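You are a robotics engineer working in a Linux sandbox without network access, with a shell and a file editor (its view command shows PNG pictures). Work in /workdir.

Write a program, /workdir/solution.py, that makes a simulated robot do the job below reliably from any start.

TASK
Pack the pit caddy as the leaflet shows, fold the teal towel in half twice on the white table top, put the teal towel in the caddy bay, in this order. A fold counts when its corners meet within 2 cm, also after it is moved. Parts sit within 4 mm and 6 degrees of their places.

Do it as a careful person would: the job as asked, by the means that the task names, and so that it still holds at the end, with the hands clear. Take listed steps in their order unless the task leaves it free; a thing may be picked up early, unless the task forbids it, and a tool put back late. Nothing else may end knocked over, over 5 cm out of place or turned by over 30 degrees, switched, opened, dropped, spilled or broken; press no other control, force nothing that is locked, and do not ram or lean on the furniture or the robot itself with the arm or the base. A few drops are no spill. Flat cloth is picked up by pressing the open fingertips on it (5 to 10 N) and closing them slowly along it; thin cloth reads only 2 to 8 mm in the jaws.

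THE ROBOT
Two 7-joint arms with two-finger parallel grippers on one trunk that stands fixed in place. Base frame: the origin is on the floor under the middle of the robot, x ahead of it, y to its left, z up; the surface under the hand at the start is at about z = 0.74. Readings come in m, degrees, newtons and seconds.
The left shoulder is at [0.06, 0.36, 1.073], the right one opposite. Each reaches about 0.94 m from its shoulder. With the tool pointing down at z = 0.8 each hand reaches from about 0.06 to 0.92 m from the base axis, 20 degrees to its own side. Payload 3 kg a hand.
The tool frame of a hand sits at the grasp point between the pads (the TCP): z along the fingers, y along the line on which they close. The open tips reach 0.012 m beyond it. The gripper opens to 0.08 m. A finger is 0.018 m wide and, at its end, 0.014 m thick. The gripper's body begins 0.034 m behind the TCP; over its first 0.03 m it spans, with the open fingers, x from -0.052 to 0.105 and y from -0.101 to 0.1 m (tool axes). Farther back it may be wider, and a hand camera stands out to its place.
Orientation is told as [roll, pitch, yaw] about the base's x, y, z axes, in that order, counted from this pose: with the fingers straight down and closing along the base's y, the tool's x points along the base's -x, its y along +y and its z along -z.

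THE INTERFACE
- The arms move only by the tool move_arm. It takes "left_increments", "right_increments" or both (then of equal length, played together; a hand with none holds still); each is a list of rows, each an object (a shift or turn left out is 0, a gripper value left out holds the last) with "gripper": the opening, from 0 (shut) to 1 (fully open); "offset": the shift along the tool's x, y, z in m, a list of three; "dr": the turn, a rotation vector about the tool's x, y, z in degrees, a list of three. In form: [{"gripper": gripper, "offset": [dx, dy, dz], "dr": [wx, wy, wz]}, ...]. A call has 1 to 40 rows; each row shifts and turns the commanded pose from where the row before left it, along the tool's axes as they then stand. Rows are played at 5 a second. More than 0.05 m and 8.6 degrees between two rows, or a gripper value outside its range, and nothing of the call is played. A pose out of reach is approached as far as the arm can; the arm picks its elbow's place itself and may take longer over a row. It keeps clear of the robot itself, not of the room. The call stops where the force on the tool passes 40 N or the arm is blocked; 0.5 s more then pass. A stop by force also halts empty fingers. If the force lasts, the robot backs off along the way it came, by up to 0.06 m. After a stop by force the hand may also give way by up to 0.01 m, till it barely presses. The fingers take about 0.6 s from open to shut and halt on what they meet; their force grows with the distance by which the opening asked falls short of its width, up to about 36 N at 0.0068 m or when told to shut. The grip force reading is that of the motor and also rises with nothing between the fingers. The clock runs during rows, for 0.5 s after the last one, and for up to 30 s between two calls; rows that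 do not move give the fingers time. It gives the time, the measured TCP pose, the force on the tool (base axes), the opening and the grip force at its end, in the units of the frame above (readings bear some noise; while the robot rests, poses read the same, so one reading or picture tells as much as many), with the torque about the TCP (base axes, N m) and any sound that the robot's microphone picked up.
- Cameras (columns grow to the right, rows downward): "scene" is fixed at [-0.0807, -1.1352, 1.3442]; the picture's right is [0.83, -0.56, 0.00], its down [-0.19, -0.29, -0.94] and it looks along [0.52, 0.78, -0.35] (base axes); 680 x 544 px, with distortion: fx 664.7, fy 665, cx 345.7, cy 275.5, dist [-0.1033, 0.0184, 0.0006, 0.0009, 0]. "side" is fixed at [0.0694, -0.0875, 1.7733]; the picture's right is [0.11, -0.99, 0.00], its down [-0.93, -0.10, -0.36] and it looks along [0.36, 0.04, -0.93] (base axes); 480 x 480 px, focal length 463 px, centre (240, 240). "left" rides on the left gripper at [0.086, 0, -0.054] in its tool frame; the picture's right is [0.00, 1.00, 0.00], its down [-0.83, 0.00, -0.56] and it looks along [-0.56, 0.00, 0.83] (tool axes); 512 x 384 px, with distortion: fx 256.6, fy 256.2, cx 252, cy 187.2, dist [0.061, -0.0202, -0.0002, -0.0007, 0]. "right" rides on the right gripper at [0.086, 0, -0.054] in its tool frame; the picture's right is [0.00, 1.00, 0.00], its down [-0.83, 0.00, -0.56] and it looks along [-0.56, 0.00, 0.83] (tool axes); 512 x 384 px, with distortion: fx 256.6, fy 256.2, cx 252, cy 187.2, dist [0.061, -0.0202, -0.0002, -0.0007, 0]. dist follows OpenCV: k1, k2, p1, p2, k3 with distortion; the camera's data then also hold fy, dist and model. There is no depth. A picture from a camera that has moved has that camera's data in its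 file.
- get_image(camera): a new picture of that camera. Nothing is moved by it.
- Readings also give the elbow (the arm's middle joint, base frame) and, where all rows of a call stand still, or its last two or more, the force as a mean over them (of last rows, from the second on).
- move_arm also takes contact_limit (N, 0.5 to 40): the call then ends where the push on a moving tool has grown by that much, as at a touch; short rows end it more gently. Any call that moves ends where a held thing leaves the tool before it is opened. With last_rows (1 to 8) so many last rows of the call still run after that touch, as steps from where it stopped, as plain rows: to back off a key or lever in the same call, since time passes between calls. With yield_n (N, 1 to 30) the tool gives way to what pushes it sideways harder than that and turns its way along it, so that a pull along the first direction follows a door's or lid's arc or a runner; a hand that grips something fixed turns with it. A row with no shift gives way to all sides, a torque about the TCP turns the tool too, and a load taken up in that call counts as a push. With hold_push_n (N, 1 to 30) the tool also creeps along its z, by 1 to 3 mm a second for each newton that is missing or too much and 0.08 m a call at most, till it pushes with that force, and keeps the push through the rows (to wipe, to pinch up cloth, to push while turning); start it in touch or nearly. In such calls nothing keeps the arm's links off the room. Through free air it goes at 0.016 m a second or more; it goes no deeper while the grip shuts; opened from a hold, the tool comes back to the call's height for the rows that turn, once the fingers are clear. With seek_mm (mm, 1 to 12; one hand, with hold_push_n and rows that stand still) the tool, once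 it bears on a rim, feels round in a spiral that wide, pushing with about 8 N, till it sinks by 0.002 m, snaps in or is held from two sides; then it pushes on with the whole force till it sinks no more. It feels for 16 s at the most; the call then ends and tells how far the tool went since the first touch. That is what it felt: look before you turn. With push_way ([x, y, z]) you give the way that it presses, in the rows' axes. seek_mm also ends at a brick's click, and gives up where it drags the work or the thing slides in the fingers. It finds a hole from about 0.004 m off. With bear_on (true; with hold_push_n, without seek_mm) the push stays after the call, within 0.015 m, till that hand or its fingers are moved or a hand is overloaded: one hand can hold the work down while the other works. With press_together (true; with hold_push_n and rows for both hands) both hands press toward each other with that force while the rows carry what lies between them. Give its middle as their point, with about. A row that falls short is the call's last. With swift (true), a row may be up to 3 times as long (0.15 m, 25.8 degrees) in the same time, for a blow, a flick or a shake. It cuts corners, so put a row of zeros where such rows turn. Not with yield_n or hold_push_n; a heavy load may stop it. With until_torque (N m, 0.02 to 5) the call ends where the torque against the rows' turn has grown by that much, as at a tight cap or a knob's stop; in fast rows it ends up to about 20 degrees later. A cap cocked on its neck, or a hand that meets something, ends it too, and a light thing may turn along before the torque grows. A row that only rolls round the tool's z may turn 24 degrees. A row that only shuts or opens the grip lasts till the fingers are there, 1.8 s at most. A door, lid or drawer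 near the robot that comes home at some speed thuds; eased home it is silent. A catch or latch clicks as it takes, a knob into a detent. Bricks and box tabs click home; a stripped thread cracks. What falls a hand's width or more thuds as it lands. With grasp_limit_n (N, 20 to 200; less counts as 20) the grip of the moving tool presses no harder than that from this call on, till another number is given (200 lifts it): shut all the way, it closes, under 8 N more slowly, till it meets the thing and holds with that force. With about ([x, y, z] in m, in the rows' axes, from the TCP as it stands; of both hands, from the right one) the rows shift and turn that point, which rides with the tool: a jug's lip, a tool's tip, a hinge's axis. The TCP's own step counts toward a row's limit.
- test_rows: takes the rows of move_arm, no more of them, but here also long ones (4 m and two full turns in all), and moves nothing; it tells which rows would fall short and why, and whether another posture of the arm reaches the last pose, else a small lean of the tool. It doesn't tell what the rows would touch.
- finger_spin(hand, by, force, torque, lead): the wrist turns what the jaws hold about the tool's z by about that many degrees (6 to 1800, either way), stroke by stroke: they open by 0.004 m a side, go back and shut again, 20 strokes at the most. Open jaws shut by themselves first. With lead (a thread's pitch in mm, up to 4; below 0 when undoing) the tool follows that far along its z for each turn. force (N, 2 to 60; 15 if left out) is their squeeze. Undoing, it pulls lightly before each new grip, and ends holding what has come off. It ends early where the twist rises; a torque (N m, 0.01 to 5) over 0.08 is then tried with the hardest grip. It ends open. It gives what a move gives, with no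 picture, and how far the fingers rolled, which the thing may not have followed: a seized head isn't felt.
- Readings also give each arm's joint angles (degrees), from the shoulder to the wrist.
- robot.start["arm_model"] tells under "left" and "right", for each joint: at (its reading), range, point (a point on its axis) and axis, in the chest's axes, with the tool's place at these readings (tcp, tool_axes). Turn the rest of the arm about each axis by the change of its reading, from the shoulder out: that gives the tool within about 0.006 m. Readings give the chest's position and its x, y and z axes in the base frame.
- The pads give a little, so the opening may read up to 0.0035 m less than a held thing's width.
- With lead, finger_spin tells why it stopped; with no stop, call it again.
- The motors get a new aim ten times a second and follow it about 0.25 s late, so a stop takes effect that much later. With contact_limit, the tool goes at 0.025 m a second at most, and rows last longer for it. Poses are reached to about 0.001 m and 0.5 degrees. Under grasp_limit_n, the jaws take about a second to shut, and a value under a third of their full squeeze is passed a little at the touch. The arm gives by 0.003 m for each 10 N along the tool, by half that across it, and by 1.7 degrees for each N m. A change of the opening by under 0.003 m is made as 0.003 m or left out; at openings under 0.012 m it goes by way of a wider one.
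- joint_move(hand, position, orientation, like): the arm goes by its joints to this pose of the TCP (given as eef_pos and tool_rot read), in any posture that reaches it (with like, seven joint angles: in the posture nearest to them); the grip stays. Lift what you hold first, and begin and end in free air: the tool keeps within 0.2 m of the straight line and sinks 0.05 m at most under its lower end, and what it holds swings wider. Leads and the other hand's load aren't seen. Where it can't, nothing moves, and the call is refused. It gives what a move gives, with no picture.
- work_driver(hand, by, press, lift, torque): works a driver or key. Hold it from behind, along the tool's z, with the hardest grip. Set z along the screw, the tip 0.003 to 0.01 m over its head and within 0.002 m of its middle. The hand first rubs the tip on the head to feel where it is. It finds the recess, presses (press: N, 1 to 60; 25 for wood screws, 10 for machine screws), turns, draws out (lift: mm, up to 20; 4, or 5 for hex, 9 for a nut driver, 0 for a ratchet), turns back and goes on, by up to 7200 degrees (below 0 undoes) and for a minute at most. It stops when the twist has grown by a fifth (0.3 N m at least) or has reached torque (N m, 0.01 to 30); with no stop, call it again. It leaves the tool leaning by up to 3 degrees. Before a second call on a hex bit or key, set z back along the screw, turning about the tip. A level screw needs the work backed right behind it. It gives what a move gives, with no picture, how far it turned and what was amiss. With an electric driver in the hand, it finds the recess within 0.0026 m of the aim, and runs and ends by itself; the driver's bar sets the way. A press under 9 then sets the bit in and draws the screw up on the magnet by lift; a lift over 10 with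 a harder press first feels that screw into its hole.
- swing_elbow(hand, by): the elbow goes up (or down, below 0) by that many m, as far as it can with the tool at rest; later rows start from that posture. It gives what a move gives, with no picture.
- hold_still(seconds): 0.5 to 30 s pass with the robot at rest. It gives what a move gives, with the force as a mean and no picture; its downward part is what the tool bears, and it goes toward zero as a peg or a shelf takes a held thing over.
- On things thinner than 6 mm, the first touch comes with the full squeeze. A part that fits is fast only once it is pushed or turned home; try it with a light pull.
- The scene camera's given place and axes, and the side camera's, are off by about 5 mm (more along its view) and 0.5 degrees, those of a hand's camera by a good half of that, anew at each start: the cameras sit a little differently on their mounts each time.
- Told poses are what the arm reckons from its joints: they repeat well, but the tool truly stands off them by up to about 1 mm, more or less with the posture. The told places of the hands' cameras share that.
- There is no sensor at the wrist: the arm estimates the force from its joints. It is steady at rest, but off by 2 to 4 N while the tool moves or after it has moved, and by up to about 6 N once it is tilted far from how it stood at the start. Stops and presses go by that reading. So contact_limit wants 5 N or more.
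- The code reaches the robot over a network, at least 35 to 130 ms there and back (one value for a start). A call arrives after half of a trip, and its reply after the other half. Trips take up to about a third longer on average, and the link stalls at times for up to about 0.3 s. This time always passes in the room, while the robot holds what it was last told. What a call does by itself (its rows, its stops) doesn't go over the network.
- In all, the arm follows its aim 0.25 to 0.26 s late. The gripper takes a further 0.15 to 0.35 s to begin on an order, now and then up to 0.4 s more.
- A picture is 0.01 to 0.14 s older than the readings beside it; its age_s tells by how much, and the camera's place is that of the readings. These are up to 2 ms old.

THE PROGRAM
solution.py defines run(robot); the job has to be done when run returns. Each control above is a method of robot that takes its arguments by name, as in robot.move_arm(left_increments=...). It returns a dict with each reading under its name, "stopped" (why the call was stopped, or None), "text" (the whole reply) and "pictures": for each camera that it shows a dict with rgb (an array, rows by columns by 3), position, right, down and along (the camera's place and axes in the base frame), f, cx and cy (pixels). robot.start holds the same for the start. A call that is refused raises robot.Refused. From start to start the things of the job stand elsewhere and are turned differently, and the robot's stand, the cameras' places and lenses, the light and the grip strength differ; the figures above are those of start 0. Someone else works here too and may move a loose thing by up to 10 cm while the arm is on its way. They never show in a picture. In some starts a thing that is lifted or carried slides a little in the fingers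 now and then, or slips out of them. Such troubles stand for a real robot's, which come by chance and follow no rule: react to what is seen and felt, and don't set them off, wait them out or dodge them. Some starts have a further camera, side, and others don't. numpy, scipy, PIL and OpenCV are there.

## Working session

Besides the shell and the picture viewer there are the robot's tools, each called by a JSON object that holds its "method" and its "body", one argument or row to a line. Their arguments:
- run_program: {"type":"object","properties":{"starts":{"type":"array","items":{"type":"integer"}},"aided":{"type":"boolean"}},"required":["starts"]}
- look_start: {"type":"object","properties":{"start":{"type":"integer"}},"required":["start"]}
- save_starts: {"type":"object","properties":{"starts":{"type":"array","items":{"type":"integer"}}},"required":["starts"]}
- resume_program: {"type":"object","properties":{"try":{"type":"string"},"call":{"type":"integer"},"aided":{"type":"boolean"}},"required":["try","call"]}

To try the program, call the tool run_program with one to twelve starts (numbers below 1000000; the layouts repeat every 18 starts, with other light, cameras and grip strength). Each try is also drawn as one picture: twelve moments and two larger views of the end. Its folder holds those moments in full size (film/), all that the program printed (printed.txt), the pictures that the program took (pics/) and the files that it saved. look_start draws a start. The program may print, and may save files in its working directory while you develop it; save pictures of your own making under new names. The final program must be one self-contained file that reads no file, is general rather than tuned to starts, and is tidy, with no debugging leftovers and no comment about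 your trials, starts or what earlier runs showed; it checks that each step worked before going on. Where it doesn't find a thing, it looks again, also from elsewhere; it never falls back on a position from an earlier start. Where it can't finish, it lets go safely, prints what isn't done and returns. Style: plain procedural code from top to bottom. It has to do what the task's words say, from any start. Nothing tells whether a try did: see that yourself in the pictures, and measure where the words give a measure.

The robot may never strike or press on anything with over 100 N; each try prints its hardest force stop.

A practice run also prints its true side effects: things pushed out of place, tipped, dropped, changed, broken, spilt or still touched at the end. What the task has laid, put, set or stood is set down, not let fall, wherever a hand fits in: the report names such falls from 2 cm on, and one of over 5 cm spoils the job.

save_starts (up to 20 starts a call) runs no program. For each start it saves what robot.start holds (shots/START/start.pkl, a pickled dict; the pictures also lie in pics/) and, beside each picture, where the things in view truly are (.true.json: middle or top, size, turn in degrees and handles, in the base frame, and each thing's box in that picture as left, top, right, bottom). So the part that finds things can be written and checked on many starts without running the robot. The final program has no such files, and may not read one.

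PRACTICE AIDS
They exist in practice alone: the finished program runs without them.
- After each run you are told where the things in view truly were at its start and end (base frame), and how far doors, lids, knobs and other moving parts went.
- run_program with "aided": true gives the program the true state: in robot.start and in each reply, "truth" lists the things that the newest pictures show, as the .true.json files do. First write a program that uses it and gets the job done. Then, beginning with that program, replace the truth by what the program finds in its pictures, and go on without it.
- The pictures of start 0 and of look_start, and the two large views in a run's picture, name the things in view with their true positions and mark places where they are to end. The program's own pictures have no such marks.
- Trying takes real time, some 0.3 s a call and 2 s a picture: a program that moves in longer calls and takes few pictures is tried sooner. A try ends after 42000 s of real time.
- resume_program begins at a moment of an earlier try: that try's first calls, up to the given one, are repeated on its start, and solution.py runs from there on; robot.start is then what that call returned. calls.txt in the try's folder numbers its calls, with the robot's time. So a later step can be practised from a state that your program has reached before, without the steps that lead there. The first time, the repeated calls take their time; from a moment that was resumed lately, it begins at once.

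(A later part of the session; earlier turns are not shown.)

```bash
cd /workdir && wc -l src/*.py && ls runs | tail -30
```

```text
   78 src/a_base.py
  201 src/b_cam.py
  171 src/c_move.py
  100 src/d_world.py
  274 src/e_find.py
  109 src/f_survey.py
  347 src/g_pack.py
  195 src/h_towel_see.py
  316 src/i_towel.py
  250 src/j_fold.py
   13 src/y_run.py
 2054 total
048_start0
049_start0
050_start0
051_start0
052_start0
053_start0
054_start10
054_start11
054_start12
054_start13
054_start14
054_start16
054_start17
054_start5
054_start6
054_start7
054_start8
054_start9
055_start0
055_start1
055_start11
055_start14
055_start15
055_start16
055_start2
055_start3
055_start4
055_start6
055_start7
055_start9
```

```bash
cd /workdir && cat src/a_base.py src/b_cam.py src/c_move.py
```

```text
"""Pack the pit caddy, fold the teal towel twice and lay it in the caddy's bay.

Lengths are in metres and angles in degrees, in the robot's base frame. A pose is
[x, y, z, roll, pitch, yaw]. Heights of things are counted from the table top.
"""
from collections import Counter

import cv2
import numpy as np
from scipy import ndimage
from scipy.spatial import cKDTree
from scipy.spatial.transform import Rotation

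HANDS = ("left", "right")
UP = np.array([0.0, 0.0, 1.0])
TOOL_DOWN = np.diag([-1.0, 1.0, -1.0])

state = {}


class Unfinished(Exception):
    """Tells which step of the job could not be done."""


# ---------------------------------------------------------------- geometry

def unit(v):
    v = np.asarray(v, float)
    return v / np.maximum(np.linalg.norm(v, axis=-1, keepdims=True), 1e-9)


def wrap(angle, period=360.0):
    return (angle + period / 2) % period - period / 2


def heading(v):
    v = np.asarray(v, float)
    return np.degrees(np.arctan2(v[..., 1], v[..., 0]))


def direction(angle):
    return np.stack([np.cos(np.radians(angle)), np.sin(np.radians(angle))], -1)


def length(v):
    return np.linalg.norm(v, axis=-1)


def dot(a, b):
    return np.sum(a * b, axis=-1)


def turn(yaw, pitch=0.0, roll=0.0):
    return Rotation.from_euler("xyz", [roll, pitch, yaw], degrees=True).as_matrix()


def tool_axes(pose):
    angles = np.asarray(pose, float)[..., 3:]
    turns = Rotation.from_euler("xyz", angles.reshape(-1, 3), degrees=True).as_matrix()
    return turns.reshape(angles.shape[:-1] + (3, 3)) @ TOOL_DOWN


def pose_from(position, axes):
    return np.r_[position, Rotation.from_matrix(axes @ TOOL_DOWN).as_euler("xyz", degrees=True)]


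def segment(a, b, count):
    return np.linspace(np.asarray(a, float), np.asarray(b, float), count)


def arc(radius, height, first=0.0, last=360.0, count=40):
    angles = np.radians(np.linspace(first, last, count, endpoint=last - first < 360))
    return np.c_[radius * np.cos(angles), radius * np.sin(angles), np.full(count, height)]


def lattice(*ranges):
    """All combinations of the given values, one to a row."""
    return np.stack(np.meshgrid(*ranges, indexing="ij"), -1).reshape(-1, len(ranges))


# ---------------------------------------------------------------- cameras

def make_view(picture, mount=None):
    """A picture with its camera; mount corrects the told place of a hand's camera."""
    axes = unit([picture["right"], picture["down"], picture["along"]])
    view = {"at": np.array(picture["position"], float), "axes": axes, "raw": picture["rgb"],
            "focal": np.array([picture["f"], picture.get("fy", picture["f"])], float),
            "centre": np.array([picture["cx"], picture["cy"]], float),
            "dist": np.array(picture.get("dist", np.zeros(5)), float), "maps": {}}
    if mount is not None:
        view.update(remounted(view, mount))
    rgb = picture["rgb"].astype(np.float32)
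    some = rgb[::4, ::4].reshape(-1, 3)
    pale = some[np.ptp(some, axis=1) < 0.36 * some.max(axis=1)]
    pale = pale[pale.sum(axis=1) >= np.percentile(pale.sum(axis=1), 50)]
    view["rgb"] = rgb / np.maximum(np.median(pale, axis=0), 1.0)
    return view


def remounted(view, mount):
    """The camera shifted and turned along its own axes."""
    twist = Rotation.from_rotvec(mount[3:], degrees=True).as_matrix()
    return {**view, "at": view["at"] + mount[:3] @ view["axes"], "axes": twist.T @ view["axes"]}


def project(view, points):
    local = (np.asarray(points, float) - view["at"]) @ view["axes"].T
    flat = local[..., :2] / np.maximum(local[..., 2:], 1e-3)
    flat = np.clip(flat, -1.5, 1.5)
    x, y = flat[..., 0], flat[..., 1]
    k1, k2, p1, p2, k3 = view["dist"]
    r2 = x * x + y * y
    gain = 1 + r2 * (k1 + r2 * (k2 + r2 * k3))
    bent = np.stack([x * gain + 2 * p1 * x * y + p2 * (r2 + 2 * x * x),
                     y * gain + 2 * p2 * x * y + p1 * (r2 + 2 * y * y)], -1)
    return bent * view["focal"] + view["centre"]


def sight_lines(view, pixels):
    pixels = np.asarray(pixels, float)
    flat = ((pixels - view["centre"]) / view["focal"]).reshape(-1, 1, 2)
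    flat = cv2.undistortPoints(flat, np.eye(3), view["dist"]).reshape(-1, 2)
    return unit(np.c_[flat, np.ones(len(flat))] @ view["axes"]).reshape(pixels.shape[:-1] + (3,))


def on_level(view, pixels, z):
    lines = sight_lines(view, pixels)
    return view["at"] + lines * (z - view["at"][2]) / np.minimum(lines[..., 2:], -0.05)


def sample(image, pixels):
    """Picture values between pixels; NaN outside the picture."""
    return ndimage.map_coordinates(image, [pixels[..., 1], pixels[..., 0]], order=1, cval=np.nan)


def ramp(value, low, high):
    return np.clip((value - low) / (high - low), 0.0, 1.0)


HUES = {"red": (0, 20), "yellow": (45, 17), "green": (130, 27), "teal": (176, 23),
        "blue": (220, 20), "purple": (272, 28)}


def layer(view, name):
    """How much each pixel looks like a colour, 'dark' or 'pale'; NaN where the fingers are."""
    maps, rgb = view["maps"], view["rgb"]
    if name in maps:
        return maps[name]
    if "hsv" not in maps:
        maps["hsv"] = cv2.cvtColor(cv2.GaussianBlur(rgb, (0, 0), 0.7), cv2.COLOR_RGB2HSV)
    hue, saturation, value = np.moveaxis(maps["hsv"], -1, 0)
    if name == "bright":
        result = rgb.mean(axis=2)
    elif name == "pale":
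        result = rgb.min(axis=2)
    elif name == "strong":
        result = rgb.max(axis=2)
    elif name == "ruddy":
        result = rgb[..., 0] - rgb[..., 1]
    elif name == "white":
        result = ramp(value, 0.3, 0.45) * ramp(saturation, 0.38, 0.24)
    elif name == "dark":
        result = ramp(value, 0.42, 0.25) * ramp(saturation * value, 0.14, 0.08)
    else:
        middle, spread = HUES[name]
        result = (ramp(np.abs(wrap(hue - middle)), spread * 1.3, spread * 0.8)
                  * ramp(saturation, 0.15, 0.28) * ramp(saturation * value, 0.03, 0.07))
    if "hidden" in view:
        result = np.where(view["hidden"], np.nan, result)
    maps[name] = result.astype(np.float32)
    return maps[name]


def fit_outline(views, outline, guess, leeway, reaches=(6, 4, 3, 2, 2)):
    """Fits a shape's parameters to the edges in the pictures.

    outline(parameters, view) lists the shape's edges as (pixels, a pixel on the side where
    the layer is higher, layer name, least step). Leeway is how far each parameter is expected
    to be off. Returns the parameters and the share of the visible outline that was met.
    """
    guess, leeway = np.array(guess, float), np.array(leeway, float)
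    free = np.flatnonzero(leeway > 0)
    values, share = guess.copy(), 0.0

    def traced(parameters):
        return np.vstack([edge[0] for view in views for edge in outline(parameters, view)])

    for reach in reaches:
        steps = np.arange(-reach - 1, reach + 1.01, 0.25)
        normals, offsets, strengths = [], [], []
        for view in views:
            for pixels, high_side, name, least in outline(values, view):
                normal = unit(np.gradient(pixels, axis=0))[:, ::-1] * [1, -1]
                normal *= np.sign(np.sum((high_side - pixels) * normal, axis=1, keepdims=True))
                profile = sample(layer(view, name), pixels[:, None] + steps[:, None] * normal[:, None])
                rise = profile[:, 8:] - profile[:, :-8]
                seen = np.isfinite(rise).all(axis=1)
                rise = np.nan_to_num(rise)
                peak = rise.max(axis=1, keepdims=True)
                near = np.abs(steps[4:-4] - steps[4:-4][rise.argmax(axis=1)][:, None]) <= 1.5
                weight = np.maximum(rise - 0.6 * peak, 0) * near + 1e-9
                normals.append(normal)
                offsets.append(weight @ steps[4:-4] / weight.sum(axis=1))
                strengths.append(np.where(seen & np.isfinite(least), peak[:, 0] / least, np.nan))
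        normals, offsets, strengths = map(np.concatenate, (normals, offsets, strengths))
        found = np.nan_to_num(strengths) >= 1
        if found.sum() < 8:
            return values, 0.0
        here = traced(values)
        slopes = np.stack([np.sum((traced(values + 0.01 * leeway * (np.arange(len(guess)) == k))
                                   - here) * normals, axis=1) / 0.01 for k in free], axis=1)
        drift = (values - guess)[free] / leeway[free]
        change = np.zeros(len(free))
        for tolerance in np.geomspace(reach, 0.6, 6):
            weight = found / (1 + ((offsets - slopes @ change) / tolerance) ** 2) ** 2
            change = np.linalg.solve(slopes.T * weight @ slopes + np.eye(len(free)),
                                     slopes.T * weight @ offsets - drift)
        values[free] += change * leeway[free]
        met = found & (np.abs(offsets - slopes @ change) < 1.2)
        share = met.sum() / max(np.isfinite(strengths).sum(), min(0.25 * len(met), 24))
    return values, share


# Edges of a finger's dark pad with the gripper open: from, to, and the way to the lighter side.
PAD_EDGES = (([0.0087, 0.043, 0.00926], [0.0087, 0.048, 0.00926], [0, 0, 1]),
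             ([-0.00795, 0.043, -0.0062], [-0.00795, 0.047, -0.0062], [-1, 0, 0]),
             ([0.0087, 0.0493, 0.008], [0.0087, 0.0493, -0.0045], [0, 1, 0]),
             ([0.005, 0.0479, -0.0062], [-0.007, 0.0479, -0.0062], [0, 1, 0]),
             ([-0.0077, 0.0395, -0.0045], [-0.0077, 0.0395, -0.001], [0, -1, 0]))


def find_mount(view, pose):
    """Where a hand's camera really sits, from where it sees the open fingers' pads."""
    axes = tool_axes(pose)
    edges = [(pose[:3] + segment(a, b, 10) * [1, side, 1] @ axes.T, axes @ np.multiply(way, [1, side, 1]) / 1000)
             for side in (-1, 1) for a, b, way in PAD_EDGES]
    points = np.vstack([line for line, _ in edges])
    ways = np.vstack([np.tile(way, (10, 1)) for _, way in edges])
    across = np.arange(-0.008, 0.0081, 0.001)
    shifts = lattice(across, across, np.arange(-0.012, 0.0121, 0.0015))
    moved = points - (shifts @ view["axes"])[:, None]
    level = np.log(layer(view, "bright") + 0.05)
    steps = sample(level, project(view, moved + ways)) - sample(level, project(view, moved - ways))
    best = shifts[np.nanmean(np.clip(steps, -0.7, 0.7), axis=1).argmax()]

    def outline(mount, _):
        camera = remounted(view, mount)
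        return [(project(camera, line), project(camera, line + way), "bright", 0.08) for line, way in edges]

    return fit_outline([view], outline, np.r_[best, 0, 0, 0], [0.003, 0.003, 0.004, 0, 0, 0.4])


def finger_mask(view, pose, width):
    """The pixels that a hand's own fingers cover."""
    mask = np.zeros(view["raw"].shape[:2], np.uint8)
    for side in (-1, 1):
        for block in (lattice([-0.01, 0.01], [-0.001, 0.016], [-0.008, 0.012]),
                      np.vstack([lattice([-0.011, 0.011], [0.005, 0.018], [-0.006]),
                                 lattice([-0.012, 0.012], [0.0, 0.028], [-0.03])]),
                      lattice([-0.012, 0.012], [-0.001, 0.028], [-0.05, -0.026])):
            corners = pose[:3] + (block + [0, width / 2, 0]) * [1, side, 1] @ tool_axes(pose).T
            cv2.fillConvexPoly(mask, cv2.convexHull(np.int32(project(view, corners))), 1)
    return mask > 0


def covered(view, clouds):
    """The view with the things that these clouds outline blanked out."""
    mask = np.uint8(view["hidden"])
    for cloud in clouds:
        cv2.fillConvexPoly(mask, cv2.convexHull(np.int32(project(view, cloud))), 1)
    return {**view, "hidden": mask > 0, "maps": {}}


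def look(robot, hand):
    """A new view from a hand's camera."""
    view = make_view(robot.get_image(camera=hand)["pictures"][hand], state["mount"].get(hand))
    view["pose"] = state["pose"][hand].copy()
    view["hidden"] = finger_mask(view, view["pose"], state["width"][hand])
    return view


# ---------------------------------------------------------------- moving

def note(reply, exact=()):
    """Keeps the readings, and from them the estimate of each hand's commanded pose."""
    state["reply"] = reply
    for hand in HANDS:
        pose = np.array(list(reply[hand + "_eef_pos"]) + list(reply[hand + "_tool_rot"]), float)
        aim = state["aim"].get(hand, pose)
        pose[3:] = aim[3:] + wrap(pose[3:] - aim[3:])
        error = pose - aim
        near = np.linalg.norm(error[:3]) < 0.002 and np.abs(error[3:]).max() < 0.8
        state["aim"][hand] = aim + error * (0.25 if near and hand not in exact else 1.0)
        state["pose"][hand] = pose
        state["width"][hand] = reply[hand + "_gripper_width"]


def rows_through(poses):
    """The rows that lead from the first pose through the others."""
    rows = []
    for a, b in zip(poses, poses[1:]):
        axes = tool_axes(a)
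        twist = Rotation.from_matrix(axes.T @ tool_axes(b)).as_rotvec(degrees=True)
        rows.append({"offset": (axes.T @ (b[:3] - a[:3])).tolist(), "dr": twist.tolist()})
    return rows


def fine_paths(ways, step, swing):
    """Each hand's waypoints cut into equally many steps, from its commanded pose on."""
    paths = {hand: [state["aim"][hand]] for hand in ways}
    for goals in zip(*ways.values()):
        gaps = [np.asarray(goal, float) - paths[hand][-1] for hand, goal in zip(ways, goals)]
        count = max(max(np.linalg.norm(gap[:3]) / step, np.hypot(abs(gap[3]) + abs(gap[5]), gap[4]) / swing)
                    for gap in gaps)
        for hand, goal in zip(ways, goals):
            paths[hand] += list(segment(paths[hand][-1], goal, max(int(np.ceil(count)), 1) + 1)[1:])
    return paths


def move(robot, ways, step=0.04, opening=None, **options):
    """Moves hands through their waypoints together; returns why it stopped, or None."""
    paths = fine_paths(ways, step, 7.5)
    for first in range(0, len(next(iter(paths.values()))) - 1, 40):
        rows = {}
        for hand, path in paths.items():
            rows[hand + "_increments"] = rows_through(path[first:first + 41])
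            if opening is not None:
                rows[hand + "_increments"][0]["gripper"] = float(np.clip(opening / 0.08, 0, 1))
            state["aim"][hand] = path[first:first + 41][-1]
        reply = robot.move_arm(**rows, **options)
        note(reply, exact=ways if reply["stopped"] or "hold_push_n" in options else ())
        for hand in ways:
            if SIDE[hand] * reply[hand + "_elbow"][1] > 0.46 and reply[hand + "_elbow"][2] < 1.33:
                note(robot.swing_elbow(hand=hand, by=0.1))
        if reply["stopped"] or "out of reach" in reply["text"]:
            return reply["stopped"] or "out of reach"
    return None


def go(robot, hand, *poses, **options):
    return move(robot, {hand: poses}, **options)


def trust_readings(hand):
    """Counts the next move from the measured pose, which takes out the arm's steady error."""
    state["aim"][hand] = state["pose"][hand].copy()


def set_jaws(robot, hand, opening, **options):
    note(robot.move_arm(**{hand + "_increments": [{"gripper": float(np.clip(opening / 0.08, 0, 1))}]}, **options))
    return state["width"][hand]


def in_reach(robot, ways):
    """Whether the arms can follow these waypoints from where they are."""
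    paths = fine_paths(ways, 1.0, 45.0)
    try:
        reply = robot.test_rows(**{hand + "_increments": rows_through(path) for hand, path in paths.items()})
    except robot.Refused:
        return False
    return "fall short" not in reply["text"]


def at_height(pose, height):
    return np.r_[pose[:2], state["table"] + height, pose[3:]]


def raised(pose, by):
    return np.asarray(pose, float) + [0, 0, by, 0, 0, 0]


SHOULDERS = {"left": np.array([0.06, 0.36, 1.073]), "right": np.array([0.06, -0.36, 1.073])}
SIDE = {"left": 1.0, "right": -1.0}


def wrist_yaw(hand, place, yaw):
    """The yaw as the wrist can reach it at this place, and how many degrees it has to spare."""
    middle = heading(np.asarray(place)[..., :2] - SHOULDERS[hand][:2]) - 45.0 * SIDE[hand]
    off = wrap(yaw - middle)
    return middle + off, 164.0 - np.abs(off)


def strain(hand, poses):
    """How awkward poses are for the arm, from 0 (easy) to 1 and more (not to be used)."""
    fingers = tool_axes(poses)[..., 2]
    wrist = poses[..., :3] - 0.207 * fingers - SHOULDERS[hand]
    stretch = length(wrist)
    bend = 10 + 100 * stretch - np.degrees(np.arcsin(dot(fingers[..., :2], unit(wrist[..., :2]))))
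    return np.max([0 * stretch, (stretch - 0.68) / 0.11, (0.42 - stretch) / 0.12, (40 - bend) / 20,
                   (60 - wrist_yaw(hand, poses, poses[..., 5])[1]) / 45], axis=0)


ARM_RADII = np.array([0.08, 0.08, 0.08, 0.08, 0.075, 0.06, 0.05, 0.035, 0.035, 0.025])


def arm_points(hand, poses):
    """Points along an arm whose elbow is up, from the elbow to the hand's camera."""
    across, along, fingers = np.moveaxis(tool_axes(poses), -1, 0)
    flange = poses[..., :3] - 0.207 * fingers - SHOULDERS[hand]
    wrist = flange - 0.088 * unit(flange - dot(flange, fingers)[..., None] * fingers)
    reach, line = length(wrist)[..., None], unit(wrist)
    out = (0.327 ** 2 - 0.393 ** 2 + reach ** 2) / (2 * reach)
    elbow = out * line + np.sqrt(np.maximum(0.327 ** 2 - out ** 2, 0)) * unit(UP - line[..., 2:] * line)
    palm = flange + 0.13 * fingers
    points = [*np.linspace(elbow, wrist, 5), flange, flange + 0.07 * fingers,
              palm + 0.07 * along, palm - 0.07 * along, palm + 0.09 * across]
    return np.stack(points, -2) + SHOULDERS[hand]


def effort(ways, apart=0.09):
    """The worst strain along the hands' ways; it counts too if the arms aren't this far apart."""
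    worst = [strain(hand, poses) for hand, poses in ways.items()]
    if len(ways) == 2:
        left, right = (arm_points(hand, ways[hand]) for hand in HANDS)
        gaps = length(left[..., None, :] - right[..., None, :, :]) - ARM_RADII - ARM_RADII[:, None]
        worst.append((apart - gaps.min(axis=(-2, -1))) / 0.08)
    return np.max(worst, axis=(0, -1))


def hand_blocks(opening):
    """The hand as boxes in its tool frame: low corners and high corners."""
    half = opening / 2
    blocks = [([-0.020, -0.102, -0.055], [0.020, 0.102, -0.034]),
              ([-0.030, -0.103, -0.125], [0.030, 0.103, -0.055]),
              ([-0.052, -0.030, -0.090], [-0.030, 0.030, -0.050]),
              ([0.072, -0.016, -0.082], [0.108, 0.016, -0.043]),
              ([0.030, -0.007, -0.105], [0.060, 0.007, -0.079]),
              ([0.060, -0.007, -0.090], [0.080, 0.007, -0.069]),
              ([-0.060, -0.090, -0.170], [0.060, 0.090, -0.125]),
              ([-0.075, -0.075, -0.290], [0.075, 0.075, -0.170])]
    for thick, top, bottom in ((0.015, -0.008, 0.012), (0.019, -0.014, -0.008), (0.023, -0.02, -0.014),
                               (0.027, -0.034, -0.02)):
        blocks.append(([-0.010, half, top], [0.010, half + thick, bottom]))
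        blocks.append(([-0.010, -half - thick, top], [0.010, -half, bottom]))
    return np.array(blocks, np.float32).transpose(1, 0, 2)


def clearance(pose, opening, cloud):
    """The least distance from the hand at this pose to the cloud's points; 0 at the table or a wall."""
    axes = tool_axes(pose)
    low, high = hand_blocks(opening)
    middles, sizes = pose[:3] + (low + high) / 2 @ axes.T, (high - low) / 2 @ np.abs(axes.T)
    if (middles - sizes)[:, 2].min() < state["table"] + 0.001 or ((middles + sizes)[:, :2] > state["walls"]).any():
        return 0.0
    local = ((cloud - pose[:3]) @ axes).astype(np.float32)
    local = local[(np.abs(local[:, :2]).max(axis=1) < 0.14) & (local[:, 2] < 0.045)]
    if not len(local):
        return 0.03
    outside = np.maximum(np.maximum(low - local[:, None], local[:, None] - high), 0)
    return min(0.03, float(np.sqrt((outside ** 2).sum(axis=2).min())))
```

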